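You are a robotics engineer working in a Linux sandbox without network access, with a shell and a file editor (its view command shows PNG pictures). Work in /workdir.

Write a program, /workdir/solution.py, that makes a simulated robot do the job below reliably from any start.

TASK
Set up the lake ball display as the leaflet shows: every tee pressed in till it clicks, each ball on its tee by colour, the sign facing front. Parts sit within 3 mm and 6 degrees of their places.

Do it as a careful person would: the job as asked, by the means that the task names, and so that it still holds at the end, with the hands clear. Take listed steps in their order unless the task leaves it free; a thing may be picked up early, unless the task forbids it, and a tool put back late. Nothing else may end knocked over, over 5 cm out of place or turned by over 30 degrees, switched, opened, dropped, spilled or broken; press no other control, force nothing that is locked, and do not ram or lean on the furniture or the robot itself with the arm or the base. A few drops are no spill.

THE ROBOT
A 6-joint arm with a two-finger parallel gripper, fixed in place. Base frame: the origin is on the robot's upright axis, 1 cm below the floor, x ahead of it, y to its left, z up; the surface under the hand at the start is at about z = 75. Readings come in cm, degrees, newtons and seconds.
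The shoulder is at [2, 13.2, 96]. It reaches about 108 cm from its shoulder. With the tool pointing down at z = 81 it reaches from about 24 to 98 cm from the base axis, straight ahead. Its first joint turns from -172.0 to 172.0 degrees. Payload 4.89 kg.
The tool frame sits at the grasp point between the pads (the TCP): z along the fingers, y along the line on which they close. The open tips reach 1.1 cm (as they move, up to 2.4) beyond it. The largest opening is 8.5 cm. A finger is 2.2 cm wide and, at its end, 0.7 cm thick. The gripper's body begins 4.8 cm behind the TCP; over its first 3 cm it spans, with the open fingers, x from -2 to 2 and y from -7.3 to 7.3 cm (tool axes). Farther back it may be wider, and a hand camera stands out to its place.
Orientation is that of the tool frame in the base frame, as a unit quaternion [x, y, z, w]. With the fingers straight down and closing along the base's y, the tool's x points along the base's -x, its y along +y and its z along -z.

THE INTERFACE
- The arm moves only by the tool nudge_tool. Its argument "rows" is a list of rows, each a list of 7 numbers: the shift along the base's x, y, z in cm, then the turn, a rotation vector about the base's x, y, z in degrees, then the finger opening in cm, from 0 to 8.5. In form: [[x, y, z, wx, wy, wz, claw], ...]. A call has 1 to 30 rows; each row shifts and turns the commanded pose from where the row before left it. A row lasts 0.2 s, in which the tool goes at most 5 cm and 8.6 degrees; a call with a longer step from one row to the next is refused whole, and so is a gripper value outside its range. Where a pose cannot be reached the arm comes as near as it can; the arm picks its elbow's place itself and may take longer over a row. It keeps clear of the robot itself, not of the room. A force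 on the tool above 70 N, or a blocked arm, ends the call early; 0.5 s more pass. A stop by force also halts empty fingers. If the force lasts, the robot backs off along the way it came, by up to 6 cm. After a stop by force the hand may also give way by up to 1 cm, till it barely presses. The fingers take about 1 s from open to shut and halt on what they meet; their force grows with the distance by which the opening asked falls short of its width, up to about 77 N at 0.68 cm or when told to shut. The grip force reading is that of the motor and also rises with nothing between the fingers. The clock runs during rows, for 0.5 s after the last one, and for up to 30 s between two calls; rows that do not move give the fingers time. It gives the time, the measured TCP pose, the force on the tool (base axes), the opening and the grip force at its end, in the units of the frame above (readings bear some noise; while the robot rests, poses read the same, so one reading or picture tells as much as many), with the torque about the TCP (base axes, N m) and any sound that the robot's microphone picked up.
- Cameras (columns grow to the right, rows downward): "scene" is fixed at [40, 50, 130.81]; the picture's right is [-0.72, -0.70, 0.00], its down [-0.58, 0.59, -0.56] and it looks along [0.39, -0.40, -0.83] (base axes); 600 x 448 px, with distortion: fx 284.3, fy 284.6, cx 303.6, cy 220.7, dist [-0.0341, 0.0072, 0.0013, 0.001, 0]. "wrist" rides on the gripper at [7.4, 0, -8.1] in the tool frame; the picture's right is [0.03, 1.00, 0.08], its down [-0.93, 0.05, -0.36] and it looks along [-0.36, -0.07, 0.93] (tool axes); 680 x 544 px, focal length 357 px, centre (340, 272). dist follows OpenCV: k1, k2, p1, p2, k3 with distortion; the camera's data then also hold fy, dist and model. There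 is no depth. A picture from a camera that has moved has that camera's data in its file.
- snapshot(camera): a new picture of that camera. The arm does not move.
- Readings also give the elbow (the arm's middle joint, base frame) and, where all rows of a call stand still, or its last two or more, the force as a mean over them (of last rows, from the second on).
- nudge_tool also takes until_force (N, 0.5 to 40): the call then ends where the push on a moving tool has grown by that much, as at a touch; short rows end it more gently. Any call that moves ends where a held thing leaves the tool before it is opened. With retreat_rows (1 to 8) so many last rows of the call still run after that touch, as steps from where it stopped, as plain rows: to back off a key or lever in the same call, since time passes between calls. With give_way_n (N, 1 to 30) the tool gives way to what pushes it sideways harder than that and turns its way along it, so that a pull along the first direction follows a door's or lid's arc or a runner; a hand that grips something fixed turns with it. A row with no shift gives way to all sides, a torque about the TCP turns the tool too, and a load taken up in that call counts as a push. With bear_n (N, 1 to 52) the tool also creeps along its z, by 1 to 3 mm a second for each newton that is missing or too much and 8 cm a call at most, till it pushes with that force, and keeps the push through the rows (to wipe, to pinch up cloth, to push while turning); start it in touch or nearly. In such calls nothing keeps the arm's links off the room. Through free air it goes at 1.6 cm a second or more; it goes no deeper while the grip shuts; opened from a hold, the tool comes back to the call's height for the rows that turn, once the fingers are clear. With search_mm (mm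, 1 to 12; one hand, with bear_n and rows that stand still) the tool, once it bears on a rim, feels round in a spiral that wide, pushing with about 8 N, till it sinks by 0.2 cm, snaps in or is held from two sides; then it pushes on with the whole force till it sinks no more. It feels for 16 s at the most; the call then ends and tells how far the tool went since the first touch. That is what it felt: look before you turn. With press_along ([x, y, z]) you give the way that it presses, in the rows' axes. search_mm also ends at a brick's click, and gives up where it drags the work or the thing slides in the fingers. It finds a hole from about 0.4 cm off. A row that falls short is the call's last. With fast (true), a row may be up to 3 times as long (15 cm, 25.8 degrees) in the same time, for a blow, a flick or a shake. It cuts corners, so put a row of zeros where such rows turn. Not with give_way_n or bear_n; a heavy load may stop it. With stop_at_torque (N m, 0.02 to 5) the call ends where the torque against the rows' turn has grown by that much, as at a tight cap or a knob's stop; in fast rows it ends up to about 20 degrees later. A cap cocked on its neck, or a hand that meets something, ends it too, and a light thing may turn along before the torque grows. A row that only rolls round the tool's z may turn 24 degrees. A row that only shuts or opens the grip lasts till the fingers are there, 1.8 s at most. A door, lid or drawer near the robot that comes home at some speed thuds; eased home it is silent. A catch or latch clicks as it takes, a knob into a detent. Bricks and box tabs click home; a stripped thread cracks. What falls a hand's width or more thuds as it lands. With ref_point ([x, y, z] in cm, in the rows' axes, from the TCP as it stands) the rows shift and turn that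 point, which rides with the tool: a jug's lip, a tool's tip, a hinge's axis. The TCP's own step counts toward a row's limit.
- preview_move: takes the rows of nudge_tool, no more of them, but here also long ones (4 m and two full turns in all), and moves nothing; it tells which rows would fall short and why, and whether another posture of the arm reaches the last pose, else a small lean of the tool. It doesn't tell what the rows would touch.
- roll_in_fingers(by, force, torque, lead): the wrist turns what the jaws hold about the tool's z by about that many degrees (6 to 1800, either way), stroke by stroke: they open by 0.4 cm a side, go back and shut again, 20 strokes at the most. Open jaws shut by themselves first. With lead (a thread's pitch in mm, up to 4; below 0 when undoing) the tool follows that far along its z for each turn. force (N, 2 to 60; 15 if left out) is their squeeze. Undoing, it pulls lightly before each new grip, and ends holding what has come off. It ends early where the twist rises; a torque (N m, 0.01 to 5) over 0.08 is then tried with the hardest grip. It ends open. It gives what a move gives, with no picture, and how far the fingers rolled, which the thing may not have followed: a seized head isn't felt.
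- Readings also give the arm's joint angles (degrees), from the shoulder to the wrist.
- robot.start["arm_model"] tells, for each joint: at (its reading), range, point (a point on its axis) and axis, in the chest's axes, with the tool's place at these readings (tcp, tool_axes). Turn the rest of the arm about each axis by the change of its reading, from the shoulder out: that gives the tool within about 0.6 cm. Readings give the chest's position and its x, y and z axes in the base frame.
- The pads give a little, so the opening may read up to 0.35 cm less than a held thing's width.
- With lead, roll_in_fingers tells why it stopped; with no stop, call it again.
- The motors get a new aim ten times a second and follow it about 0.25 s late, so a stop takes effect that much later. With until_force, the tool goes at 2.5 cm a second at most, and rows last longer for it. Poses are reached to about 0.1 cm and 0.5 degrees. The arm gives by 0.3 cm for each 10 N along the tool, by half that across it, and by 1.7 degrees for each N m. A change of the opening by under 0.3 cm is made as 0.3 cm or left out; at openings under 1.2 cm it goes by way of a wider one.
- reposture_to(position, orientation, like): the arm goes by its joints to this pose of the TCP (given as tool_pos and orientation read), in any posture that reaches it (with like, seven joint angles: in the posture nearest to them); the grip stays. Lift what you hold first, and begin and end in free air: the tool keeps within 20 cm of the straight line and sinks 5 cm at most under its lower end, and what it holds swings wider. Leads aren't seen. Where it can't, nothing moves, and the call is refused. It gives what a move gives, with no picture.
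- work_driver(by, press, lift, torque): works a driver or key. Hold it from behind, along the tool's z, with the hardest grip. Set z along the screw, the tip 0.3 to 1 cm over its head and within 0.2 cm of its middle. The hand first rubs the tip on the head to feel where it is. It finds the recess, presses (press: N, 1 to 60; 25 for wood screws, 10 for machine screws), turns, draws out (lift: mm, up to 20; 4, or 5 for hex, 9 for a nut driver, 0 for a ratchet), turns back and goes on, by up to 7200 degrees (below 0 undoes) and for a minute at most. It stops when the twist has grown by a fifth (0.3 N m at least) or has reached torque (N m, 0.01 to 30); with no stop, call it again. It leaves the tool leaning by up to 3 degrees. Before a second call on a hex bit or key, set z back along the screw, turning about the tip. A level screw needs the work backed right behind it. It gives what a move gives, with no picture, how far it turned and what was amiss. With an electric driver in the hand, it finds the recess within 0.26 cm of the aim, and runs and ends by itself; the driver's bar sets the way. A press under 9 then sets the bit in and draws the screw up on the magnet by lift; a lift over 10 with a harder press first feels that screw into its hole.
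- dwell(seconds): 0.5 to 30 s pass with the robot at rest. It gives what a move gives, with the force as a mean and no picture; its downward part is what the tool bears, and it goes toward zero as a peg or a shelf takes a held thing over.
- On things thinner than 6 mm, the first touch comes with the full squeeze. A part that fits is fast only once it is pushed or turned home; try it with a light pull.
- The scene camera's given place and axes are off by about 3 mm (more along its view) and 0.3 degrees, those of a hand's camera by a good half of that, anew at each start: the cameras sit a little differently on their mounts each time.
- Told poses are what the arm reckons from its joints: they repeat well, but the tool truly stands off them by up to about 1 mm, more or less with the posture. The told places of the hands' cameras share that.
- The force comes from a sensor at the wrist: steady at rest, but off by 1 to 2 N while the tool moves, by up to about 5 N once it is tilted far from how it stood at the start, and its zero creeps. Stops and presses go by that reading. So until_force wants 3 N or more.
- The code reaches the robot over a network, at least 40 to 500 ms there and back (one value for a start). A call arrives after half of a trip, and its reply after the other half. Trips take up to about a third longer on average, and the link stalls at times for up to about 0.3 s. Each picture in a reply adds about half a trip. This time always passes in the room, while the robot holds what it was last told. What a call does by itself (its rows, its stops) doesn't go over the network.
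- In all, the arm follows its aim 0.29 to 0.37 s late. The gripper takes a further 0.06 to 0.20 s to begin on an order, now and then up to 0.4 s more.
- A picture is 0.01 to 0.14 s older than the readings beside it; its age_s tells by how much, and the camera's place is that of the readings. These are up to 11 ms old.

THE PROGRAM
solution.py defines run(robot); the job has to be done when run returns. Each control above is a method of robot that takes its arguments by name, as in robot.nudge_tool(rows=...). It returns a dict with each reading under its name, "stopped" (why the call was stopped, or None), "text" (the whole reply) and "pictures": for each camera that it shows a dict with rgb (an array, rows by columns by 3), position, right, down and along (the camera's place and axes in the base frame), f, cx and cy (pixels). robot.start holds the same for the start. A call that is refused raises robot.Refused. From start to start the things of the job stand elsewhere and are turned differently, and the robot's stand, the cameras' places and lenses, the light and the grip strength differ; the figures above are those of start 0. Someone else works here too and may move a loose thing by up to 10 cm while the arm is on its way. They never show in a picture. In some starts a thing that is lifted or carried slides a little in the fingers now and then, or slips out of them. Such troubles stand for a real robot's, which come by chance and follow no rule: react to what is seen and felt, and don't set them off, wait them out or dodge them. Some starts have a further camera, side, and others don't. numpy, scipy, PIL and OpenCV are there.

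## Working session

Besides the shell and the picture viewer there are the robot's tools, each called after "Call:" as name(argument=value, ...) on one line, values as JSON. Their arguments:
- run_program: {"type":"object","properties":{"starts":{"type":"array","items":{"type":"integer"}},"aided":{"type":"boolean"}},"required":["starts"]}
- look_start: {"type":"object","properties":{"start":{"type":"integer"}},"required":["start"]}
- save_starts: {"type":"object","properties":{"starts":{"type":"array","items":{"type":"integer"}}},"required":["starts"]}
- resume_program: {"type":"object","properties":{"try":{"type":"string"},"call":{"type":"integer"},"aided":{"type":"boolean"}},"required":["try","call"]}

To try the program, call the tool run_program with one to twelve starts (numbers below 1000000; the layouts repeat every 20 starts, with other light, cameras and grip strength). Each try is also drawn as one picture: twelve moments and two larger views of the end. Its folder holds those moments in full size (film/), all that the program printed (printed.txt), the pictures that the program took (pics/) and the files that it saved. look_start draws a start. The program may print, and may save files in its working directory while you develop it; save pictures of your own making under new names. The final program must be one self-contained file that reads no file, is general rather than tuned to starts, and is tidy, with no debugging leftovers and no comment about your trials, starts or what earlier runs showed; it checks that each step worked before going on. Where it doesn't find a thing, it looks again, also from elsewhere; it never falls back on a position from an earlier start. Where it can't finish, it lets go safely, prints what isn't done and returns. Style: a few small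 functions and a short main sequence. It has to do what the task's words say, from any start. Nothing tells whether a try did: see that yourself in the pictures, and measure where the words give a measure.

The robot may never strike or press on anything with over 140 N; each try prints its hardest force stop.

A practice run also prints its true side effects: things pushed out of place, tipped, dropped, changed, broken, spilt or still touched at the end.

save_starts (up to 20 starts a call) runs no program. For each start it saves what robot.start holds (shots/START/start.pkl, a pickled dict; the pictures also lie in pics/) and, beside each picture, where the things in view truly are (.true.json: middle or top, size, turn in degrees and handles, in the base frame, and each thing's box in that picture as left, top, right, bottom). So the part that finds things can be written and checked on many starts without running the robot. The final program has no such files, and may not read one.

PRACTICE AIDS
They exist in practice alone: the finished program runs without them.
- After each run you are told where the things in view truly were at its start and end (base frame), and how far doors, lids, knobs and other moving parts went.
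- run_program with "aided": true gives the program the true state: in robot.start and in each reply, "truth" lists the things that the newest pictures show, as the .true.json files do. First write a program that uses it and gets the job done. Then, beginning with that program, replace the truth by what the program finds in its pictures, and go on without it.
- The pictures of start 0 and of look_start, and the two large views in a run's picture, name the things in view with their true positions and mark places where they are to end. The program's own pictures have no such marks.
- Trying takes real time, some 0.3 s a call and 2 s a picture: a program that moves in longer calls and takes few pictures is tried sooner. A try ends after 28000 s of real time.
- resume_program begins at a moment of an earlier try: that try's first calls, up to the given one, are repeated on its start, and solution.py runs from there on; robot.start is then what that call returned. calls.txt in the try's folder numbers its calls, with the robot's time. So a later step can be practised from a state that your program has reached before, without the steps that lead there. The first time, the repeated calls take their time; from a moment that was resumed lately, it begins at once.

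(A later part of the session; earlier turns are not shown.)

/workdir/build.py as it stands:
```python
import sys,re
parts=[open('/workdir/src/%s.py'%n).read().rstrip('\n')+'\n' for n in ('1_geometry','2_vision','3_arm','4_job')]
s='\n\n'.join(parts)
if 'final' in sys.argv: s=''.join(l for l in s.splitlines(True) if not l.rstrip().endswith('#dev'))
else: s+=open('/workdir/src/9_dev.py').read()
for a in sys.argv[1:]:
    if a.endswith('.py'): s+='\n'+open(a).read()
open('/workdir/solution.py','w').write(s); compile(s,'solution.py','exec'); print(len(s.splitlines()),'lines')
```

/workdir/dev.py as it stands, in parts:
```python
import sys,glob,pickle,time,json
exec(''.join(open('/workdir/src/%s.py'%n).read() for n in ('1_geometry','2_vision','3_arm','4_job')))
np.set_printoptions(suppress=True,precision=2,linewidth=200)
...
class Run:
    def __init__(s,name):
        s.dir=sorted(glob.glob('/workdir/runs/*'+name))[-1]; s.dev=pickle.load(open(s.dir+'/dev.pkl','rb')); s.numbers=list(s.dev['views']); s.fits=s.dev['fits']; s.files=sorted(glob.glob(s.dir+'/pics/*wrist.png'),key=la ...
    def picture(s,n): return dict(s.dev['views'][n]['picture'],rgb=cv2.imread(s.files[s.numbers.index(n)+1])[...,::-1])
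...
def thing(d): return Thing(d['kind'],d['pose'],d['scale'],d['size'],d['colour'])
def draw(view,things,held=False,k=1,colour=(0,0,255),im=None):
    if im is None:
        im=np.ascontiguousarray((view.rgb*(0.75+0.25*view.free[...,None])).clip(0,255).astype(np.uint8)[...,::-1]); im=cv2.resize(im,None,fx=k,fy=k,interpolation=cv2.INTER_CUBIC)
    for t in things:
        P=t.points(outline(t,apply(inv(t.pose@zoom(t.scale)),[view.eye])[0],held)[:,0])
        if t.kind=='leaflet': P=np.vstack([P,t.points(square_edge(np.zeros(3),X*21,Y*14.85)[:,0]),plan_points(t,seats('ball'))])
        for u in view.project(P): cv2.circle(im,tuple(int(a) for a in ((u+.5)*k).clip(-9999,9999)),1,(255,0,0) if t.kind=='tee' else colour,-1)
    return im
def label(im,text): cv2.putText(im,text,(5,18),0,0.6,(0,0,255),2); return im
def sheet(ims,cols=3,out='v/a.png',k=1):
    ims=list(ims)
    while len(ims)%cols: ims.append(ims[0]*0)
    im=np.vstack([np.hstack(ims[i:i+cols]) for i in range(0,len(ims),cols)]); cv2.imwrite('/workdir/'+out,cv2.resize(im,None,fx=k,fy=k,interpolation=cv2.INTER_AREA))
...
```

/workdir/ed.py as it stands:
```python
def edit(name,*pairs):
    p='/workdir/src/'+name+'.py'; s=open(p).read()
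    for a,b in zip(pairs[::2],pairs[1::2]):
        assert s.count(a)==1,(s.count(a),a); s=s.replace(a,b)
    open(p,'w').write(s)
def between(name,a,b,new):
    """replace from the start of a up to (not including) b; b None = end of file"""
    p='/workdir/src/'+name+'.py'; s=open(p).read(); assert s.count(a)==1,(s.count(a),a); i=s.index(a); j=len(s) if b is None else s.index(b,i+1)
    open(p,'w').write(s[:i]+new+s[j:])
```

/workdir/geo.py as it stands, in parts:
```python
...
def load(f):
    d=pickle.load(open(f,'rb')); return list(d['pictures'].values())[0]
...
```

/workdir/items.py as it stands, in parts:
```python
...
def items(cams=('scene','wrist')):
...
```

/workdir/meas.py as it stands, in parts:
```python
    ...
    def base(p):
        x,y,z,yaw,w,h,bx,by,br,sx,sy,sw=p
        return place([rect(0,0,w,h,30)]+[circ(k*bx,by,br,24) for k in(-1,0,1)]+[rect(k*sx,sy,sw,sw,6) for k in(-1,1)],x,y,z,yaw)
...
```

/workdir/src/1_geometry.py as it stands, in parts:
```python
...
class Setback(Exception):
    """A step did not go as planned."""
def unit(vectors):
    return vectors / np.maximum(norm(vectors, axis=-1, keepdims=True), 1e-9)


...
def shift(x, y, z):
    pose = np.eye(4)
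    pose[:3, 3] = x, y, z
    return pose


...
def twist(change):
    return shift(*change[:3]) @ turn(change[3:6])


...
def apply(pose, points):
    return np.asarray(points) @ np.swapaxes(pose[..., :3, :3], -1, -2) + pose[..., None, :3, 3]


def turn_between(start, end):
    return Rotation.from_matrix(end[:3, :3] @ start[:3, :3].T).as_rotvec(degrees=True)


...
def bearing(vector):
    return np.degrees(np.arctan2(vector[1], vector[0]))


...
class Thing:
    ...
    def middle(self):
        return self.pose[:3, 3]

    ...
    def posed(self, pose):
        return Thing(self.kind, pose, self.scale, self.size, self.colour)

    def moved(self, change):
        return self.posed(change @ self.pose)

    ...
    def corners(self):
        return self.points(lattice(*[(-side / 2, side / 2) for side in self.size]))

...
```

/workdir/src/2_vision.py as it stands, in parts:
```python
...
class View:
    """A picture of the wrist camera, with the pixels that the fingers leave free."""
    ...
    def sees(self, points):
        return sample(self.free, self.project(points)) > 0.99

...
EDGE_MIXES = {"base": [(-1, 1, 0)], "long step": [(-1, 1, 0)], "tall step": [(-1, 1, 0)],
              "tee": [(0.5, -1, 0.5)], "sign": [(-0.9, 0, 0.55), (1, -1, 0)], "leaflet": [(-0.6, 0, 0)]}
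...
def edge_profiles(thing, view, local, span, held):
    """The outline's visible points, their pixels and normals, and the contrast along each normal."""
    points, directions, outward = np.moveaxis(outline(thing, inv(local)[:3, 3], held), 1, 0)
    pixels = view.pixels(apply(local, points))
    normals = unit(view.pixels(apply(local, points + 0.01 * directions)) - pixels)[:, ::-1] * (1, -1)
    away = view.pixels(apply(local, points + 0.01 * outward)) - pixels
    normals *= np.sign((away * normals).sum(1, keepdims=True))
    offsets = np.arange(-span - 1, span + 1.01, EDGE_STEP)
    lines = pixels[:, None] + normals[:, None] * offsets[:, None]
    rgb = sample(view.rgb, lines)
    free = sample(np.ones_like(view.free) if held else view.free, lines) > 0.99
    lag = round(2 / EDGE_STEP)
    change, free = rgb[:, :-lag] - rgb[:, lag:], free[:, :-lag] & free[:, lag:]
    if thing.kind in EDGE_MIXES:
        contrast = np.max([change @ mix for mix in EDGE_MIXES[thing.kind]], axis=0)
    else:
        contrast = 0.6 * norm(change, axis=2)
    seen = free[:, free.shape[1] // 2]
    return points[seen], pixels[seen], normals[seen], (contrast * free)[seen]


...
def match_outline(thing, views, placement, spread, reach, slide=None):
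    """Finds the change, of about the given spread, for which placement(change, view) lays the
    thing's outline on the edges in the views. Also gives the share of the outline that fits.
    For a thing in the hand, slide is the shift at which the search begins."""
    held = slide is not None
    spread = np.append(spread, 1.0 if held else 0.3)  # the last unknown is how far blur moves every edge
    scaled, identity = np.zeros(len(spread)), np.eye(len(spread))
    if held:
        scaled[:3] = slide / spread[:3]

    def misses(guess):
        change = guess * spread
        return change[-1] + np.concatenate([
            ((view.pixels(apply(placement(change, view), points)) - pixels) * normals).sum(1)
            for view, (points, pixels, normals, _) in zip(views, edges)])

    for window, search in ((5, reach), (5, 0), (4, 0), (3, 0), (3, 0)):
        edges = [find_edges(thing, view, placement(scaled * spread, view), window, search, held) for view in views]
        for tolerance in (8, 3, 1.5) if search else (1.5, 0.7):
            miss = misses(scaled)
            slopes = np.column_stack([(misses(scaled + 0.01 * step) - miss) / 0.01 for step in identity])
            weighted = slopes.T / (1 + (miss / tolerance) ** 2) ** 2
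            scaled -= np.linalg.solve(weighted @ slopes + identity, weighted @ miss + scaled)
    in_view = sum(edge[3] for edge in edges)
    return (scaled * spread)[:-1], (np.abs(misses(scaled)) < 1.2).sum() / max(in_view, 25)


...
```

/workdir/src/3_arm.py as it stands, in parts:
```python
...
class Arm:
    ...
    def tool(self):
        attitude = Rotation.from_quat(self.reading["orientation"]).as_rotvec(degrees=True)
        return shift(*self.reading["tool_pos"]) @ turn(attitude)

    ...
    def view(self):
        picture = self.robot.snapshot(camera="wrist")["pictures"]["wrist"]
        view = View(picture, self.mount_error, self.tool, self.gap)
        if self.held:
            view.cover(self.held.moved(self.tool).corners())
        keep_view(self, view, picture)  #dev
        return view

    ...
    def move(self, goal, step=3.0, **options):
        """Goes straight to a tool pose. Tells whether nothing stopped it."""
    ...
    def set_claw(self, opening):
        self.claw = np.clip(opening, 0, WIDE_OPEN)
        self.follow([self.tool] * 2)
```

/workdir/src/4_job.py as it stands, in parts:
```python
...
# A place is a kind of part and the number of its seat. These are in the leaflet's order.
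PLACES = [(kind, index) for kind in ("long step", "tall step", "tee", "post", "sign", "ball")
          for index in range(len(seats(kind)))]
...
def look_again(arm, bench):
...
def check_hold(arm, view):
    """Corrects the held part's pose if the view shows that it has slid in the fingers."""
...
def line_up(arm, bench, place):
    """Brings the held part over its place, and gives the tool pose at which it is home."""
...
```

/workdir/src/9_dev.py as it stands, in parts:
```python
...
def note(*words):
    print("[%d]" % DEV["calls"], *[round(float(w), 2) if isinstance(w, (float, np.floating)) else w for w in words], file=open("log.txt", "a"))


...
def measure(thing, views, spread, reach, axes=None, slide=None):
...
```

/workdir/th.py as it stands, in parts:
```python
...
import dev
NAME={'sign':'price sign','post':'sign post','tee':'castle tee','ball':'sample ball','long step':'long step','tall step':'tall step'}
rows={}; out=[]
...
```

```bash
cd /workdir && ls runs | cut -c1-3 | uniq -c | tr '\n' ' '; cat > x1.py <<'E'
from dev import *
import os
NAME={'sign':'price sign','post':'sign post','tee':'castle tee','ball':'sample ball','long step':'long step','tall step':'tall step'}
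data=[]
for d in sorted(glob.glob('runs/0*')):
    if int(d[5:8])<13 or int(d[5:8]) in (20,21,22) or not os.path.exists(d+'/dev.pkl'): continue
    try:
      r=Run(d[5:])
      for n in r.numbers:
        h=r.dev['views'][n]['held']
        if not h or h['kind'] in('ball',): continue
        D=r.dev['views'][n]; k=h['kind']; prior=D['tool']@h['pose']
        c=[t for t in D['truth'] if t['name']==NAME[k] and norm(t['centre']-prior[:3,3])<2]
        if not c: continue
        t=c[0]; dy=(t['yaw']-bearing(prior[:3,0])+45)%90-45
        data.append((d[5:],n,k,dy,t.get('tilt',0),(t['centre']-prior[:3,3])@D['tool'][:3,:3]))
    except Exception as e: print(d,repr(e))
pickle.dump(data,open('held.pkl','wb'))
for k in NAME:
    R=[x for x in data if x[2]==k]
    if not R: continue
    print(k,len(R),'yaw',np.round(np.percentile([x[3] for x in R],(0,5,25,50,75,95,100)),1) if k!='tee' else '','tilt',np.bincount([int(x[4]) for x in R]))
    for x in R:
        if (abs(x[3])>1.1 and k!='tee') or x[4]>1: print('   ',x[0],x[1],round(x[3],1),x[4],x[5])
E
python x1.py
```

```text
      1 002       1 003       1 004       1 006       1 007       6 008       1 009       1 010      12 011       1 012       1 013       1 014       1 015       3 016       4 017      12 018      12 019       1 020       1 021       1 022      12 023 sign 37 yaw [-0.6 -0.4 -0.3 -0.1  0.3  0.4  3.4] tilt [31  5  0  0  0  0  0  0  0  0  0  0  0  0  0  0  0  0  0  0  0  0  0  0  0  0  0  0  0  0  0  0  0  0  0  0  0  0  0  0  0  0  0  0  0  0  0  0  0  0  0  0  0  0  0  0  0  0  0  0  0  0  0  0  0  0
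  0  0  0  0  0  0  0  0  0  0  0  0  0  0  0  0  0  0  0  0  0  0  0  0  0  0  0  0  0  0  0  0  0  0  0  0  0  0  0  0  0  0  0  0  0  0  0  0  0  0  0  0  0  0  0  0  0  0  0  0  0  0  0  0  0  0
  0  0  0  0  0  0  0  0  0  0  0  0  0  0  0  0  0  0  0  0  0  0  0  0  0  0  0  0  0  0  0  0  0  0  0  0  0  0  0  0  0  0  0  0  0  0  0  0  1]
    018_start222 232 -0.1 180 [-0.1   0.02 -0.12]
    023_start413 228 3.4 0 [ 0.1  -0.09  0.43]
post 77 yaw [-0.8 -0.6 -0.4  0.1  0.4  0.6  1.3] tilt [73  3  1]
    018_start223 231 1.3 0 [-0.01  0.06 -0.03]
    023_start418 203 0.3 2 [-0.1  -0.03  0.22]
tee 166 yaw  tilt [ 34 100  29   3]
    017_start1 94 -39.8 2 [ 0.03 -0.03  0.02]
    017_start1 122 -44.9 2 [ 0.12 -0.01  0.06]
    017_start111 60 -7.8 2 [ 0.07  0.04 -0.03]
    017_start13 230 -20.6 2 [-0.02 -0.03 -0.02]
    017_start7 83 37.3 2 [ 0.09 -0.03  0.09]
    018_start12 61 -4.8 2 [-0.07 -0.07  0.07]
    018_start15 151 -28.3 2 [ 0.1   0.02 -0.05]
    018_start222 60 -30.4 2 [ 0.05 -0.04  0.01]
    018_start222 81 4.1 2 [ 0.02 -0.04  0.01]
    018_start222 168 36.9 2 [-0.1  -0.05  0.  ]
    018_start224 167 44.3 2 [ 0.05 -0.07  0.03]
    019_start301 110 25.4 2 [-0.01  0.08  0.07]
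    019_start305 81 -28.9 2 [0.05 0.01 0.07]
    019_start306 92 -6.0 2 [-0.04 -0.12  0.15]
    019_start306 176 24.9 2 [0.11 0.   0.18]
    019_start308 84 -6.2 2 [-0.03  0.07  0.08]
    019_start309 120 31.5 2 [-0.04 -0.06  0.08]
    019_start310 100 14.8 3 [-0.1  -0.12  0.07]
    019_start310 120 -12.4 2 [-0.02  0.07  0.03]
    019_start310 150 40.1 2 [ 0.03 -0.13 -0.1 ]
    019_start311 152 -7.4 2 [0.01 0.12 0.07]
    023_start412 123 -5.5 3 [-0.09  0.01  0.16]
    023_start413 120 -11.7 2 [-0.05 -0.07  0.13]
    023_start414 100 28.7 2 [ 0.07 -0.05 -0.02]
    023_start415 100 44.1 2 [ 0.02  0.04 -0.01]
    023_start415 144 30.7 2 [-0.01 -0.02 -0.03]
    023_start416 169 27.7 3 [-0.09 -0.04  0.19]
    023_start420 81 3.5 2 [ 0.01  0.05 -0.02]
    023_start420 169 26.5 2 [-0.08  0.08  0.01]
    023_start421 85 25.3 2 [-0.04 -0.08  0.02]
    023_start421 105 -44.7 2 [-0.02 -0.1   0.05]
    023_start426 101 -6.0 2 [-0.04  0.08 -0.05]
long step 40 yaw [-0.9 -0.7 -0.4 -0.1  0.1  0.4  0.6] tilt [40]
tall step 40 yaw [-0.6 -0.6 -0.4 -0.2  0.2  0.4  0.6] tilt [38  2]
```

```bash
cd /workdir && cat > cache_held.py <<'E'
from dev import *
import os
NAME={'sign':'price sign','post':'sign post','tee':'castle tee','ball':'sample ball','long step':'long step','tall step':'tall step'}
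out={}
for d in sorted(glob.glob('runs/0*')):
    if int(d[5:8])<16 or int(d[5:8]) in (20,21,22) or not os.path.exists(d+'/dev.pkl'): continue
    r=Run(d[5:])
    for n in r.numbers:
        D=r.dev['views'][n]; h=D['held']
        if not h: continue
        k=h['kind']; prior=D['tool']@h['pose']
        c=[t for t in D['truth'] if t['name']==NAME[k] and norm(t['centre']-prior[:3,3])<2]
        out.setdefault(k,[]).append((d[5:],n,r.files[r.numbers.index(n)+1],{a:b for a,b in D.items() if a!='truth'},c[0] if c else None))
pickle.dump(out,open('held.pkl','wb')); print({k:len(v) for k,v in out.items()})
E
python cache_held.py; cat >> dev.py <<'E'
def held_samples(kind):
    for name,n,f,D,t in pickle.load(open('/workdir/held.pkl','rb'))[kind]:
        v=View(dict(D['picture'],rgb=cv2.imread('/workdir/'+f if f[0]!='/' else f)[...,::-1]),D['error'],D['tool'],D['gap']); v.name=name[9:]+':%d'%n; v.true=t; v.held=thing(D['held']); v.gap=D['gap']; yield v
E
cat > x1.py <<'E'
from dev import *
ims=[]
for v in held_samples('sign'):
    ims.append(label(draw(v,[v.held.moved(v.tool)],True),v.name))
sheet(ims[-30:],6,k=0.42)
E
python x1.py
```

```text
{'long step': 40, 'tall step': 40, 'tee': 240, 'post': 77, 'sign': 37, 'ball': 216}
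```

View /workdir/v/a.png

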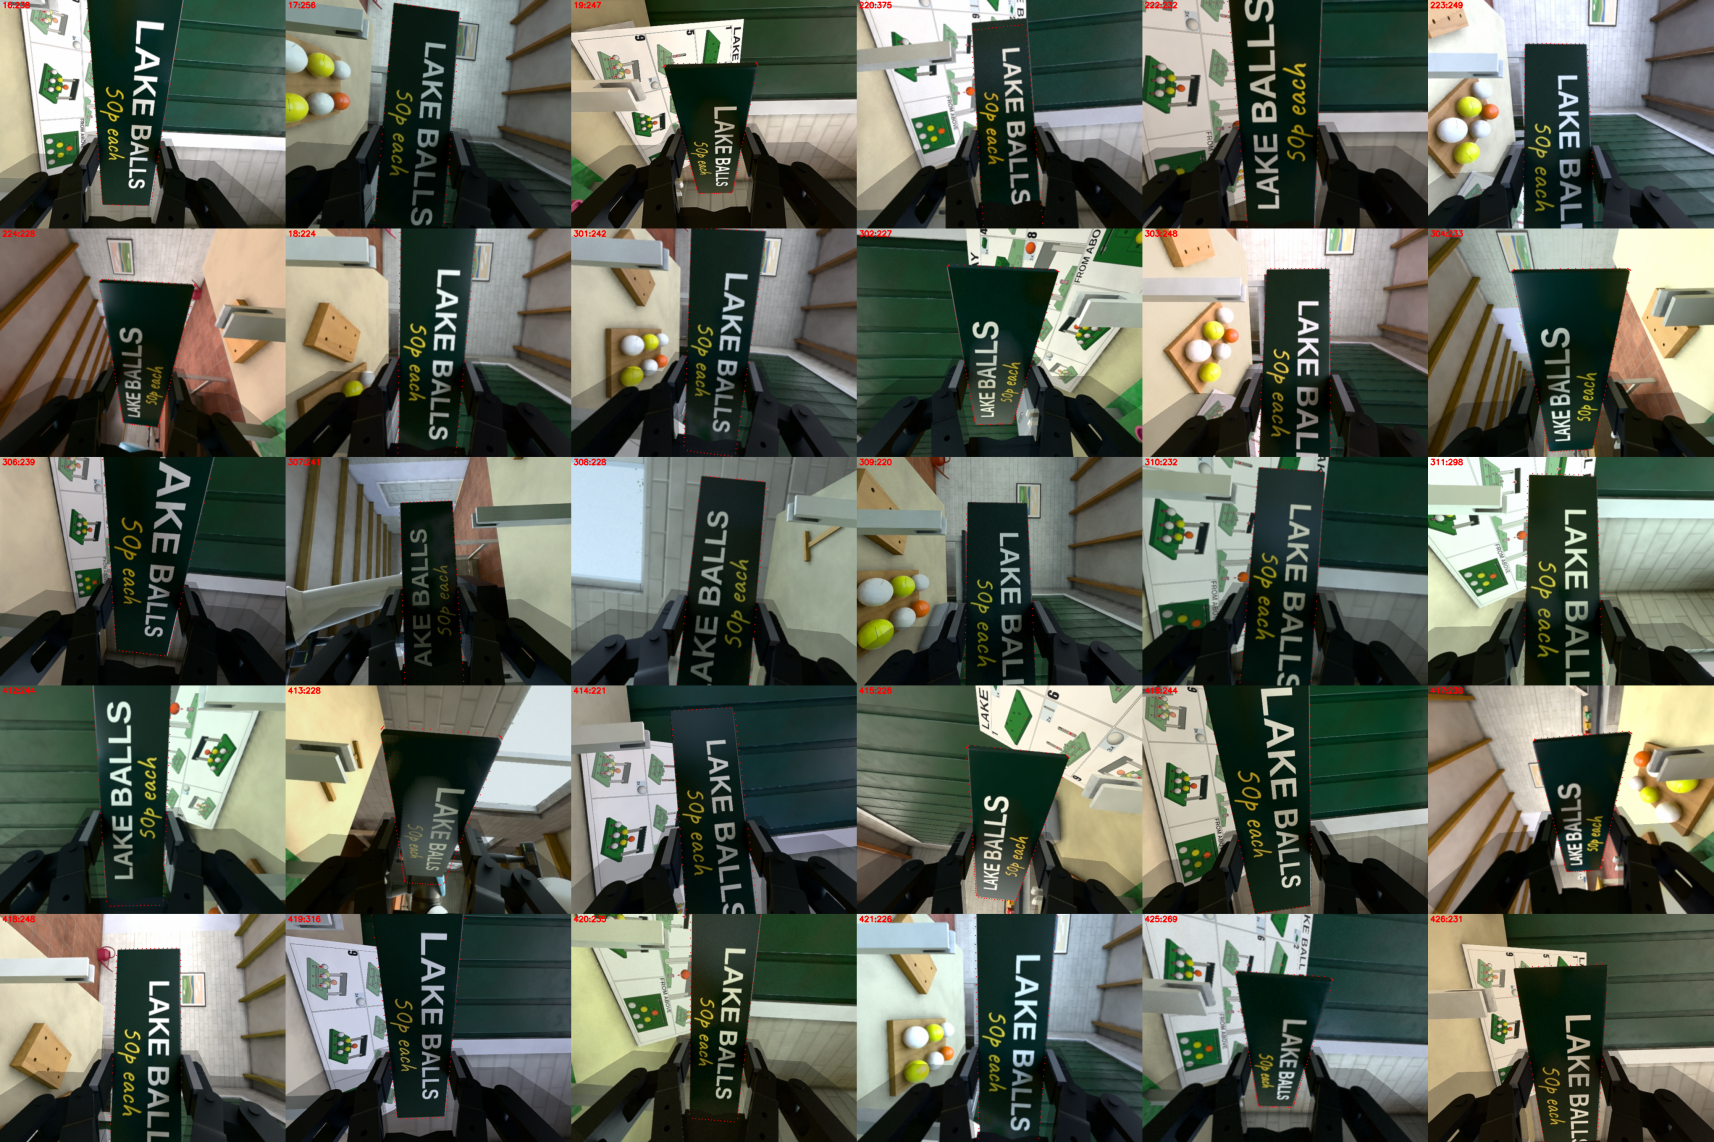

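```bash
cd /workdir && cat > e.py <<'E'
from ed import *
edit('2_vision','''    For a thing in the hand, slide is the shift at which the search begins."""''','''    For a thing in the hand, slide is the change at which the search begins."""''',
'''        scaled[:3] = slide / spread[:3]
''','''        scaled[:6] = slide / np.maximum(spread[:6], 1e-6)
''','''    if thing.kind in EDGE_MIXES:
''','''    if thing.kind in EDGE_MIXES and not (held and thing.kind == "sign"):
''')
E
python e.py; cat > x1.py <<'E'
from dev import *
kind=sys.argv[1]; ty=float(sys.argv[2]); rng=np.random.default_rng(0)
R=[]
t0=time.time()
for v in held_samples(kind):
    T=v.tool; part=v.held.moved(T)
    pose,q=measure(part,[v],(0.12,0.05,0.3,0.5,ty,0.5),0.25,T,np.zeros(6))
    d=(inv(T)@pose-v.held.pose)[:3,3]; r=turn_between(v.held.pose,inv(T)@pose)
    R.append([q,*d,*r,np.abs(part.posed(pose).corners()-part.corners()).max()])
    if abs(r[1])>0.9 or q<0.6: print(v.name,np.array(R[-1]),(v.true['centre']-part.middle)@T[:3,:3] if v.true else '')
R=np.array(R); print(np.median(R,0),R.std(0),(time.time()-t0)/len(R))
E
python x1.py sign 3; python x1.py post 3; python x1.py "long step" 3
```

```text
13:292 [ 0.51 -0.03 -0.02  0.04 -0.11 -0.08 -0.3   0.07] [-0.26 -0.04  0.28]
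413:228 [ 0.39 -0.16  0.05 -0.16 -0.51 -1.09 -0.34  0.41] [ 0.1  -0.09  0.43]
[ 0.86 -0.02 -0.    0.09  0.01 -0.01  0.03  0.15] [0.12 0.06 0.04 0.09 0.15 0.35 0.16 0.08] 0.025854342692607158
1:178 [ 0.85  0.12  0.07 -0.01 -0.17 -0.92 -0.07  0.13] [-0.22  0.05 -0.04]
18:206 [ 0.66 -0.02  0.    0.02 -0.01  1.03 -0.    0.16] [0.04 0.   0.08]
301:206 [ 0.71 -0.12  0.04 -0.12 -0.04 -1.09 -0.08  0.19] [-0.07 -0.01 -0.11]
301:224 [ 0.66  0.06  0.    0.05  0.08  1.89 -0.06  0.26] [-0.12  0.01 -0.05]
305:246 [ 0.79  0.12 -0.01 -0.02 -0.1   0.91  0.38  0.2 ] [0.11 0.06 0.12]
415:190 [ 0.78  0.13 -0.01  0.11 -0.02  1.01  0.04  0.18] [ 0.03 -0.03 -0.08]
419:251 [ 0.86 -0.11  0.02  0.11  0.05 -1.1  -0.25  0.29] [-0.13  0.06  0.03]
421:208 [ 0.8  -0.02  0.06 -0.03 -0.13  1.33 -0.01  0.18] [ 0.12 -0.05  0.03]
425:202 [ 0.74  0.12 -0.05  0.14  0.12  1.22  0.01  0.2 ] [ 0.05 -0.    0.08]
[ 0.78 -0.02  0.    0.04 -0.02  0.01 -0.02  0.09] [0.06 0.05 0.03 0.07 0.1  0.49 0.14 0.06] 0.025167502366103135
[ 0.79 -0.04  0.    0.12 -0.01 -0.32  0.01  0.17] [0.06 0.04 0.04 0.16 0.1  0.16 0.12 0.16] 0.03031213879585266
```

```bash
cd /workdir && cat > x1.py <<'E'
from dev import *
kind=sys.argv[1]; rng=np.random.default_rng(0)
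def fit(part,v,sx,ty,pen,pa):
    T=v.tool
    fits=[measure(part,[v],(sx,0.05,0.3,0.5,ty,0.5),0.25,T,np.array((x,0,z,0,a,0))) for x,z,a in product((0,-.5,.5),(0,-.5,.5),(0,-3,3,-6,6))]
    return max(fits,key=lambda f:f[1]-pen*norm((f[0]-part.pose)[:3,3])-pa*norm(turn_between(f[0],part.pose)))
R=[];R0=[]
for i,v in enumerate(held_samples(kind)):
    if i>=40: break
    T=v.tool; true=v.held.moved(T)
    pose,q=fit(true,v,0.12,3,0.2,0.01)
    e=np.abs(true.posed(pose).corners()-true.corners()).max(); R0.append(e)
    if e>0.26: print('plain',v.name,round(q,2),round(e,2),(inv(T)@pose-v.held.pose)[:3,3],turn_between(v.held.pose,inv(T)@pose))
    if e>0.4: continue
    ch=np.array([rng.uniform(-.5,.5),0,rng.uniform(-.7,.7),0,rng.uniform(-7,7),0])
    part=v.held.moved(T@shift(0,0,1.5)@twist(ch)@shift(0,0,-1.5))
    pose,q=fit(part,v,0.12,3,0.2,0.01)
    e=np.abs(true.posed(pose).corners()-true.corners()).max(); R.append(e)
    if e>0.35 or q<.55: print('   off',v.name,ch[[0,2,4]],round(q,2),round(e,2),(inv(T)@pose-v.held.pose)[:3,3],turn_between(v.held.pose,inv(T)@pose))
print(kind,np.percentile(R0,(50,90)),np.percentile(R,(50,90)))
E
python x1.py sign & python x1.py post > /tmp/p.txt; wait; cat /tmp/p.txt
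```

```text
plain 13:292 0.86 0.44 [-0.27  0.03  0.37] [ 0.27 -0.36 -0.11]
plain 111:246 0.88 0.42 [-0.42 -0.04 -0.09] [ 0.03 -0.44  0.22]
plain 14:229 0.84 0.27 [ 0.04 -0.05  0.25] [ 0.17  0.15 -0.24]
   off 14:229 [ 0.44  0.44 -6.96] 0.9 0.75 [ 0.66 -0.05  0.38] [ 0.17 -0.11 -0.27]
   off 16:238 [-0.32  0.51  0.58] 0.95 0.39 [-0.39 -0.05  0.2 ] [0.07 0.1  0.17]
plain 220:375 0.88 0.61 [0.54 0.02 0.22] [-0.03  0.47  0.48]
plain 303:248 0.85 0.29 [-0.09 -0.    0.15] [ 0.02  0.68 -0.11]
   off 306:239 [-0.42  0.47  4.02] 0.89 0.48 [-0.52 -0.03  0.3 ] [0.18 0.36 0.09]
   off 412:244 [-0.3   0.62 -1.89] 0.73 0.38 [-0.19 -0.02  0.28] [0.07 0.6  0.04]
plain 413:228 0.91 0.98 [ 0.03 -0.02  0.45] [0.14 3.1  0.01]
plain 414:221 0.91 0.3 [ 0.1  -0.1   0.29] [ 0.21 -0.47 -0.01]
   off 414:221 [-0.39  0.18  5.98] 0.73 0.58 [-0.15 -0.07  0.21] [ 0.3   1.79 -0.11]
plain 420:235 0.84 0.44 [0.11 0.02 0.43] [-0.06  0.01  0.13]
   off 421:226 [ 0.43 -0.54  3.21] 0.75 0.37 [0.35 0.06 0.08] [-0.12  0.06  0.04]
sign [0.17 0.43] [0.22 0.39]
   off 1:178 [ 0.14 -0.32 -6.43] 0.81 1.17 [ 0.26  0.08 -0.74] [-0.15 -3.24 -0.09]
   off 1:196 [-0.48  0.44  5.78] 0.78 1.05 [-0.45  0.03  0.42] [-0.04  3.3  -0.07]
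   off 13:273 [ 0.44  0.44 -6.96] 0.77 0.51 [ 0.37  0.   -0.34] [-0.02 -0.18 -0.04]
   off 7:201 [ 0.36 -0.65  3.22] 0.73 0.75 [ 0.53  0.05 -0.52] [-0.04 -0.44 -0.05]
   off 7:219 [-0.32  0.51  0.58] 0.77 0.39 [-0.17  0.03  0.38] [-0.14  0.12 -0.09]
   off 12:217 [0.48 0.26 2.11] 0.78 0.36 [0.35 0.02 0.05] [0.03 1.25 0.1 ]
   off 14:192 [ 0.19 -0.16 -5.11] 0.75 0.6 [ 0.17 -0.02 -0.18] [-0.08 -2.65  0.12]
   off 14:210 [ 0.22  0.04 -2.66] 0.78 0.44 [ 0.13 -0.04 -0.04] [ 0.1  -2.43  0.01]
plain 15:201 0.9 0.39 [ 0.11 -0.01 -0.2 ] [ 0.06  1.48 -0.15]
   off 16:213 [ 0.39 -0.38  1.72] 0.86 0.36 [ 0.29 -0.02 -0.2 ] [ 0.1  -0.04  0.06]
   off 17:199 [-0.42  0.47  4.02] 0.92 0.78 [-0.43 -0.01  0.66] [-0.09  0.07 -0.14]
   off 18:185 [-0.16 -0.49 -0.7 ] 0.81 0.37 [ 0.35 -0.01 -0.08] [-0.02 -0.76 -0.17]
   off 19:206 [ 0.3  -0.38 -6.27] 0.76 0.62 [ 0.19  0.02 -0.04] [-0.03 -3.71 -0.01]
   off 220:336 [-0.3   0.62 -1.89] 0.79 0.49 [-0.2   0.01  0.51] [-0.05 -1.54 -0.1 ]
   off 222:194 [-0.39  0.18  5.98] 0.77 1.08 [-0.35  0.02  0.28] [-0.33  4.67  0.28]
   off 222:213 [-0.06  0.64 -0.  ] 0.79 0.5 [-0.09  0.01  0.54] [ 0.02 -0.39 -0.  ]
   off 223:213 [-0.07  0.17  6.93] 0.99 1.69 [ 0.23  0.   -0.52] [-0.04 11.65  0.02]
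   off 223:231 [ 0.45 -0.06  3.61] 0.86 1.88 [ 0.89 -0.02  0.16] [ 0.31  8.85 -0.37]
   off 224:192 [-0.    0.04  4.  ] 0.63 0.46 [-0.   -0.03  0.17] [-0.04  2.82  0.13]
   off 224:210 [-0.09  0.33  2.96] 0.72 0.39 [-0.16 -0.04  0.22] [-0.13  0.97  0.3 ]
   off 18:188 [ 0.43 -0.54  3.21] 0.85 0.39 [ 0.36 -0.01 -0.14] [ 0.05 -0.42  0.13]
   off 18:206 [ 0.43  0.66 -6.79] 0.64 0.97 [0.41 0.04 0.31] [ 0.3  -7.34 -0.36]
   off 301:206 [0.36 0.67 6.4 ] 0.65 0.72 [0.28 0.03 0.66] [-0.11  2.76  0.02]
   off 301:224 [-0.35  0.66  5.46] 0.73 0.93 [-0.51 -0.    0.49] [ 0.08  1.73 -0.08]
   off 302:189 [ 0.32 -0.03 -3.75] 0.79 0.61 [ 0.22 -0.01 -0.07] [-0.19 -2.95  0.19]
   off 302:208 [ 0.3   0.59 -3.27] 0.76 0.77 [ 0.16 -0.03  0.48] [-0.15 -4.04  0.26]
   off 303:230 [-0.46  0.32  1.6 ] 0.75 0.95 [-0.3  -0.02  0.44] [-0.06  3.49  0.14]
   off 304:197 [-0.47  0.31 -6.78] 0.72 0.66 [-0.33 -0.02  0.34] [ 0.08 -1.77 -0.01]
   off 304:215 [0.26 0.02 6.01] 0.7 0.74 [ 0.33 -0.04  0.22] [ 0.22  5.94 -0.13]
   off 305:196 [-0.43  0.48 -6.07] 0.66 0.73 [-0.27 -0.02  0.5 ] [-0.1  -1.71  0.2 ]
post [0.1  0.21] [0.5  1.05]
```

```bash
cd /workdir && cat > x1.py <<'E'
from dev import *
kind='sign'; rng=np.random.default_rng(0); mode=sys.argv[1]
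def fits(part,v,sx,ty):
    T=v.tool
    return [measure(part,[v],(sx,0.05,0.3,0.5,ty,0.5),0.25,T,np.array((x,0,z,0,a,0))) for x,z,a in product((0,-.5,.5),(0,-.5,.5),(0,-3,3,-6,6,-9,9))]
out=[]
for i,v in enumerate(held_samples(kind)):
    T=v.tool; true=v.held.moved(T)
    ch=np.array([rng.uniform(-.5,.5),0,rng.uniform(-.7,.7),0,rng.choice((-1,1))*rng.uniform(12,25),0])*(mode=='big')
    part=v.held.moved(T@shift(0,0,1.5)@twist(ch)@shift(0,0,-1.5))
    F=fits(part,v,0.12,3); row=[]
    for pen in (0.25,0.4):
        pose,q=max(F,key=lambda f:f[1]-pen*norm((f[0]-part.pose)[:3,3])-0.01*norm(turn_between(f[0],part.pose)))
        e=apply(inv(true.pose)@pose,[(-8.1,0,-2.6),(8.1,0,-2.6)])[:,1]; row+=[q,np.abs(e).max()]
    out.append(row)
out=np.array(out); print(mode); print(out.T)
E
python x1.py plain & python x1.py big > /tmp/p.txt; wait; cat /tmp/p.txt
```

```text
plain
[[0.92 0.86 0.89 0.88 0.93 0.84 0.9  0.91 0.87 0.95 0.88 0.97 0.84 0.89 0.76 0.66 0.86 0.85 0.93 0.86 0.81 0.9  0.85 0.89 0.94 0.74 0.91 0.91 0.93 0.95 0.93 0.93 0.89 0.77 0.82 0.88 0.88]
 [0.   0.22 0.02 0.19 0.18 0.25 0.14 0.08 0.16 0.06 0.15 0.23 0.23 0.06 0.16 0.08 0.12 0.27 0.03 0.14 0.06 0.15 0.14 0.18 0.2  0.24 0.87 0.26 0.19 0.03 0.01 0.13 0.19 0.21 0.23 0.1  0.11]
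 [0.92 0.86 0.89 0.79 0.93 0.84 0.9  0.91 0.87 0.95 0.72 0.97 0.84 0.89 0.76 0.66 0.86 0.85 0.93 0.86 0.81 0.9  0.85 0.89 0.94 0.74 0.91 0.91 0.93 0.95 0.93 0.93 0.89 0.75 0.82 0.88 0.88]
 [0.   0.22 0.02 0.11 0.18 0.25 0.14 0.08 0.16 0.06 0.1  0.23 0.23 0.06 0.17 0.08 0.12 0.27 0.03 0.14 0.06 0.15 0.14 0.18 0.2  0.24 0.87 0.26 0.19 0.03 0.01 0.13 0.19 0.14 0.23 0.1  0.11]]
big
[[0.87 0.31 0.34 0.88 0.74 0.52 0.64 0.2  0.86 0.28 0.38 0.97 0.46 0.88 0.1  0.66 0.68 0.84 0.41 0.71 0.13 0.41 0.42 0.66 0.15 0.16 0.3  0.17 0.56 0.6  0.91 0.93 0.12 0.28 0.16 0.46 0.57]
 [0.2  3.15 3.94 0.42 0.36 1.13 0.5  3.64 0.27 3.91 1.57 0.3  2.95 0.09 3.8  0.03 0.21 0.06 1.06 0.25 4.22 1.32 1.71 0.57 3.44 3.46 5.01 4.51 0.91 1.5  0.01 0.22 2.78 3.29 4.11 1.8  1.66]
 [0.87 0.24 0.34 0.88 0.74 0.52 0.4  0.2  0.86 0.28 0.38 0.97 0.45 0.88 0.1  0.66 0.68 0.84 0.32 0.41 0.13 0.41 0.42 0.66 0.15 0.16 0.16 0.17 0.43 0.6  0.91 0.93 0.12 0.28 0.15 0.46 0.57]
 [0.2  3.71 3.94 0.42 0.36 1.13 1.83 3.64 0.27 3.91 1.57 0.3  2.84 0.09 3.8  0.03 0.21 0.06 0.94 1.45 4.22 1.32 1.71 0.57 3.44 3.46 4.74 4.51 1.3  1.5  0.01 0.22 2.78 3.29 3.99 1.8  1.66]]
```

```bash
cd /workdir && cat > e.py <<'E'
from ed import *
between('4_job','def check_hold(arm, view):','def line_up(','''def check_hold(arm, view):
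    """Corrects the held part's pose if the view shows that it has slid in the fingers."""
    def merit(fit):
        return fit[1] - 0.28 * norm((fit[0] - part.pose)[:3, 3]) - 0.01 * norm(turn_between(fit[0], part.pose))

    part = arm.held.moved(arm.tool)
    tilt = {"ball": 0, "tee": 0.1}.get(part.kind, 0.5)
    swing, swings = (3, range(-9, 10, 3)) if part.kind == "sign" else (tilt, [0])
    slides = product((0, -0.5, 0.5), [0], (0, -0.5, 0.5), [0], swings, [0])
    pose, quality = max((measure(part, [view], (0.12, 0.05, 0.3, tilt, swing, tilt), 0.25, arm.tool, slide)
                         for slide in slides), key=merit)
    note("in hand", quality, (inv(arm.tool) @ pose - arm.held.pose)[:3, 3], turn_between(arm.held.pose, inv(arm.tool) @ pose), np.abs(part.posed(pose).corners() - part.corners()).max())  #dev
    if part.kind == "sign" and quality < 0.6:
        raise Setback("it has turned in the fingers")
    if quality > 0.55 and np.abs(part.posed(pose).corners() - part.corners()).max() > 0.28:
        arm.held.pose = inv(arm.tool) @ pose


''')
E
python e.py; python build.py; awk '/grip post/{f=1} f' runs/023_start419/log.txt | head -32;  sed -n 17,32p runs/023_start419/log.txt
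```

```text
1592 lines
[217] grip post 3.46 [0.   1.95 0.95] [-0.   -0.71 -0.71] [ 63.6  -25.08  75.8  -26.37  52.12 128.92]
[221] relook 0.12 [-0.1   1.47  0.  ] 3.28
[221] SETBACK fit ('post', 0) it is no longer where it was
[234] track 0.91 [ 0.11  0.   -0.02] -0.02 556
[238] track 1.0 [-0.05 -0.03  0.01] 0.05 383
[238] stock si po po po WYWYOWte te te 
[242] lying 0.92 0.92 [ 0.    0.   -0.05] [-0.14 -0.    0.03]
[242] examined post 1 [ 69.11 -19.68  73.85] [0.0]
[242] grip post 3.94 [0.   2.17 3.67] [-0.   -0.87 -0.5 ] [ 65.56 -20.63  76.02 -17.93  65.54 128.  ]
[245] relook 0.92 [0.04 0.01 0.  ] 0.01
[247] gap 1.48 1.48 [0.1, -0.3, 0.8] 55.9
[251] in hand 0.85 [-0.15  0.02  0.11] [ 0.04 -0.31 -0.23] 0.21
[251] track 0.9 [0.26 0.02 0.01] -0.3 52
[254] touch [ 0.   -0.    1.56] [-0.7, -0.4, 1.2]
[257] touch [-0.24 -0.04  1.42] [-0.9, 0.0, -0.2]
[260] touch [0.07 0.05 1.54] [-0.8, -0.1, 1.6]
[263] touch [ 0.03 -0.14  1.55] [-0.8, -0.1, 1.3]
[266] touch [-0.06  0.14  1.54] [-0.6, -0.4, 1.5]
[269] touch [-0.1  -0.21  1.55] [-1.0, 0.5, 1.1]
[272] touch [ 0.16 -0.13  1.56] [-0.7, -0.5, 1.4]
[275] touch [-0.24  0.13  1.57] [-0.4, -0.4, 1.3]
[278] touch [0.14 0.22 1.56] [-0.4, -0.4, 1.7]
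[281] touch [-0.29 -0.02 -0.  ] [-0.2, -0.1, 1.4]
[284] check ('post', 0) [(0.9, array([0.1 , 0.04, 0.1 ]))]
[288] lying 0.99 1.0 [-0.03 -0.06 -0.09] [-0.73  0.79 -0.45]
[288] examined post 1 [ 60.7  -12.59  73.85] [0.0]
[288] grip post 3.75 [0.   1.95 0.95] [-0.   -0.71 -0.71] [ 59.77 -12.41  75.8  -42.45  73.4  162.66]
[291] relook 0.91 [-0.08 -0.04  0.  ] -0.22
[293] gap 1.48 1.48 [-0.4, 0.2, 0.8] 53.5
[297] in hand 0.71 [-0.01  0.01  0.01] [-0.07  0.    0.04] 0.02
[297] track 0.92 [-0.1  -0.1   0.01] 0.18 61
[300] touch [-0.05 -0.03  0.09] [-0.4, 0.1, 1.8]
[52] examined tee 5 [54.17 40.26 75.37] [1.0, 1.0, 1.0, 1.0, 1.0]
[52] grip tee 1.57 [-0.   -0.    2.44] [ 0.  0. -1.] [ 54.14  40.26  77.81  -0.55  90.43 -32.26]
[55] relook 0.98 [-0.01  0.04  0.  ] 0.0
[57] gap 1.16 1.2 [0.0, -0.3, 0.9] 48.4
[60] in hand 0.82 [0.03 0.02 0.98] [-0.01 -0.02  0.  ] 0.98
[60] track 1.0 [0.03 0.04 0.01] -0.0 183
[62] in hand 0.88 [-0.14  0.01  0.21] [ 0.01 -0.03  0.  ] 0.21
[62] track 1.0 [-0.01  0.02  0.01] -0.03 189
[65] touch [-0.02  0.    1.96] [-0.2, 0.2, 1.2]
[68] touch [-0.13 -0.05  1.95] [0.0, 0.0, 1.2]
[71] touch [0.12 0.03 1.95] [0.2, -0.2, 1.1]
[74] touch [ 0.11 -0.06  1.95] [0.4, -0.5, 1.6]
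[77] touch [-0.12  0.07  1.95] [0.8, 0.2, 0.8]
[80] touch [ 0.02 -0.24  1.94] [-0.1, -0.2, 1.4]
[83] touch [ 0.2  -0.01  1.95] [0.2, 0.5, 1.2]
[86] touch [-0.15 -0.01  1.94] [0.4, -0.3, 1.2]
```

```bash
cd /workdir && cat > x2.py <<'E'
import glob,re,numpy as np
np.set_printoptions(suppress=True,precision=2)
A=lambda s:np.array([float(x) for x in re.findall(r'-?\d+\.?\d*',s)])
S={}
for d in sorted(glob.glob('runs/01[89]*')+glob.glob('runs/023*')):
    T=[]
    for l in open(d+'/log.txt'):
        w=l.split()
        if len(w)<2: continue
        if w[1]=='grip': kind=w[2]; T=[]
        elif w[1]=='in': H=A(l)[1:]
        elif w[1]=='track' and not T: K=A(l)[1:]
        elif w[1]=='touch':
            T.append(A(l)[1:4])
            if T[-1][2]<.8:
                used=K[0]>.5 and K[5]>=30
                S.setdefault(kind,[]).append((len(T),K[5],np.hypot(*K[1:3])*used))
                if len(T)>2: print(d[9:],kind,len(T),'final',T[-1][:2],'track',K[[1,2,4,5]] if used else None,'hand',H[:4],H[5])
for k,v in S.items():
    v=np.array(v); print(k,len(v),'multi',(v[:,0]>1).sum(),'points',np.percentile(v[:,1],(5,50,95)),'shift',np.percentile(v[:,2],(50,90,100)))
E
python x2.py
```

```text
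start12 post 3 final [-0.14 -0.01] track [ 0.06 -0.01 -0.03 42.  ] hand [0.8  0.01 0.04 0.07] 0.17
start15 long 4 final [-0.07 -0.06] track [  0.01   0.     0.01 113.  ] hand [ 0.79 -0.    0.    0.15] -0.4
start16 post 3 final [-0.17  0.  ] track None hand [ 0.87  0.01 -0.03  0.  ] 0.26
start220 sign 11 final [ 0.3  -0.17] track None hand [ 0.65 -0.    0.01  0.06] -0.64
start303 post 3 final [-0.01 -0.07] track [ 0.04  0.13  0.16 96.  ] hand [ 0.78  0.04 -0.03  0.02] 0.55
start305 post 6 final [-0.22 -0.19] track [ 0.26  0.1  -0.04 34.  ] hand [ 0.81 -0.03 -0.01  0.17] -0.42
start311 post 22 final [-0.25  0.42] track [ 0.14  0.01 -0.01 56.  ] hand [0.66 0.45 0.08 0.11] 2.37
start311 sign 3 final [ 0.18 -0.18] track None hand [ 0.87 -0.05  0.02  0.08] 0.05
start412 tee 5 final [-0.02  0.11] track [-0.03 -0.01  0.02 91.  ] hand [ 0.58 -0.   -0.06  0.08] -0.01
start412 sign 3 final [0.22 0.06] track None hand [ 0.6  -0.02 -0.    0.28] -0.19
start413 sign 3 final [ 0.01 -0.15] track None hand [ 0.45 -0.07 -0.03  0.08] 0.72
start416 post 3 final [-0.18 -0.04] track None hand [0.86 0.22 0.   0.02] -0.2
start417 post 4 final [-0.17  0.01] track [ 0.1  -0.04 -0.08 44.  ] hand [ 0.79 -0.02  0.   -0.07] 0.11
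start418 post 10 final [0.12 0.24] track [  0.02   0.04  -0.07 102.  ] hand [ 0.81 -0.17 -0.03 -0.04] -0.26
start419 tee 10 final [-0.24 -0.19] track [ -0.01   0.02  -0.03 189.  ] hand [ 0.88 -0.14  0.01  0.21] -0.03
start419 post 10 final [-0.29 -0.02] track [ 0.26  0.02 -0.3  52.  ] hand [ 0.85 -0.15  0.02  0.11] -0.31
start421 sign 3 final [-0.03  0.19] track None hand [ 0.76 -0.    0.07  0.1 ] 0.04
long 36 multi 4 points [ 96.5 112.  145.5] shift [0.03 0.04 0.09]
tall 36 multi 6 points [ 99.5  112.5  153.75] shift [0.03 0.07 0.11]
tee 216 multi 5 points [ 63. 121. 185.] shift [0.03 0.05 0.25]
post 71 multi 14 points [ 16.5  56.  117. ] shift [0.07 0.15 0.28]
sign 34 multi 6 points [0.   0.   5.05] shift [0. 0. 0.]
ball 198 multi 0 points [50. 68. 93.] shift [0.03 0.06 0.1 ]
```

```bash
cd /workdir && cat > e.py <<'E'
from ed import *
between('4_job','''    note("track", quality''','def look_again(','''    in_view = sum(view.sees(edges).sum() for view in views)
    note("track", quality, (pose - bench.base.pose)[:3, 3], turn_between(bench.base.pose, pose)[2], in_view)  #dev
    if in_view < 30:
        return True
    if quality > 0.5 and (in_view > 80 or norm((pose - bench.base.pose)[:3, 3]) > 0.35):
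        bench.base.pose = pose
    return quality > 0.5


''')
E
python e.py; cat > inject.py <<'E'
_pick, COUNT = pick, {}
def pick(arm, bench, seat, attempt):
    _pick(arm, bench, seat, attempt)
    COUNT[seat.kind] = n = COUNT.get(seat.kind, 0) + 1
    rng = np.random.default_rng(int(bench.base.middle[0] * 1000) + n)
    if (seat.kind, n) in (("tee", 2), ("post", 1), ("ball", 5)):
        way = unit((seat.middle - arm.tool[:3, 3]) * (1, 1, 0)) * rng.uniform(0, 2 if seat.kind == "ball" else 6)
        arm.move(shift(*way) @ shift(0, 0, -2 * (seat.kind == "ball")) @ arm.tool)
        part, arm.held = arm.held, None
        arm.set_claw(part.grip_width + 2)
        raise Setback("dropped on purpose")
    if (seat.kind, n) in (("tee", 5), ("sign", 1), ("tall step", 1)):
        arm.move(shift(3, 3, 4) @ arm.tool)
        raise Setback("put back on purpose")
E
python build.py inject.py
```

```text
1608 lines
```

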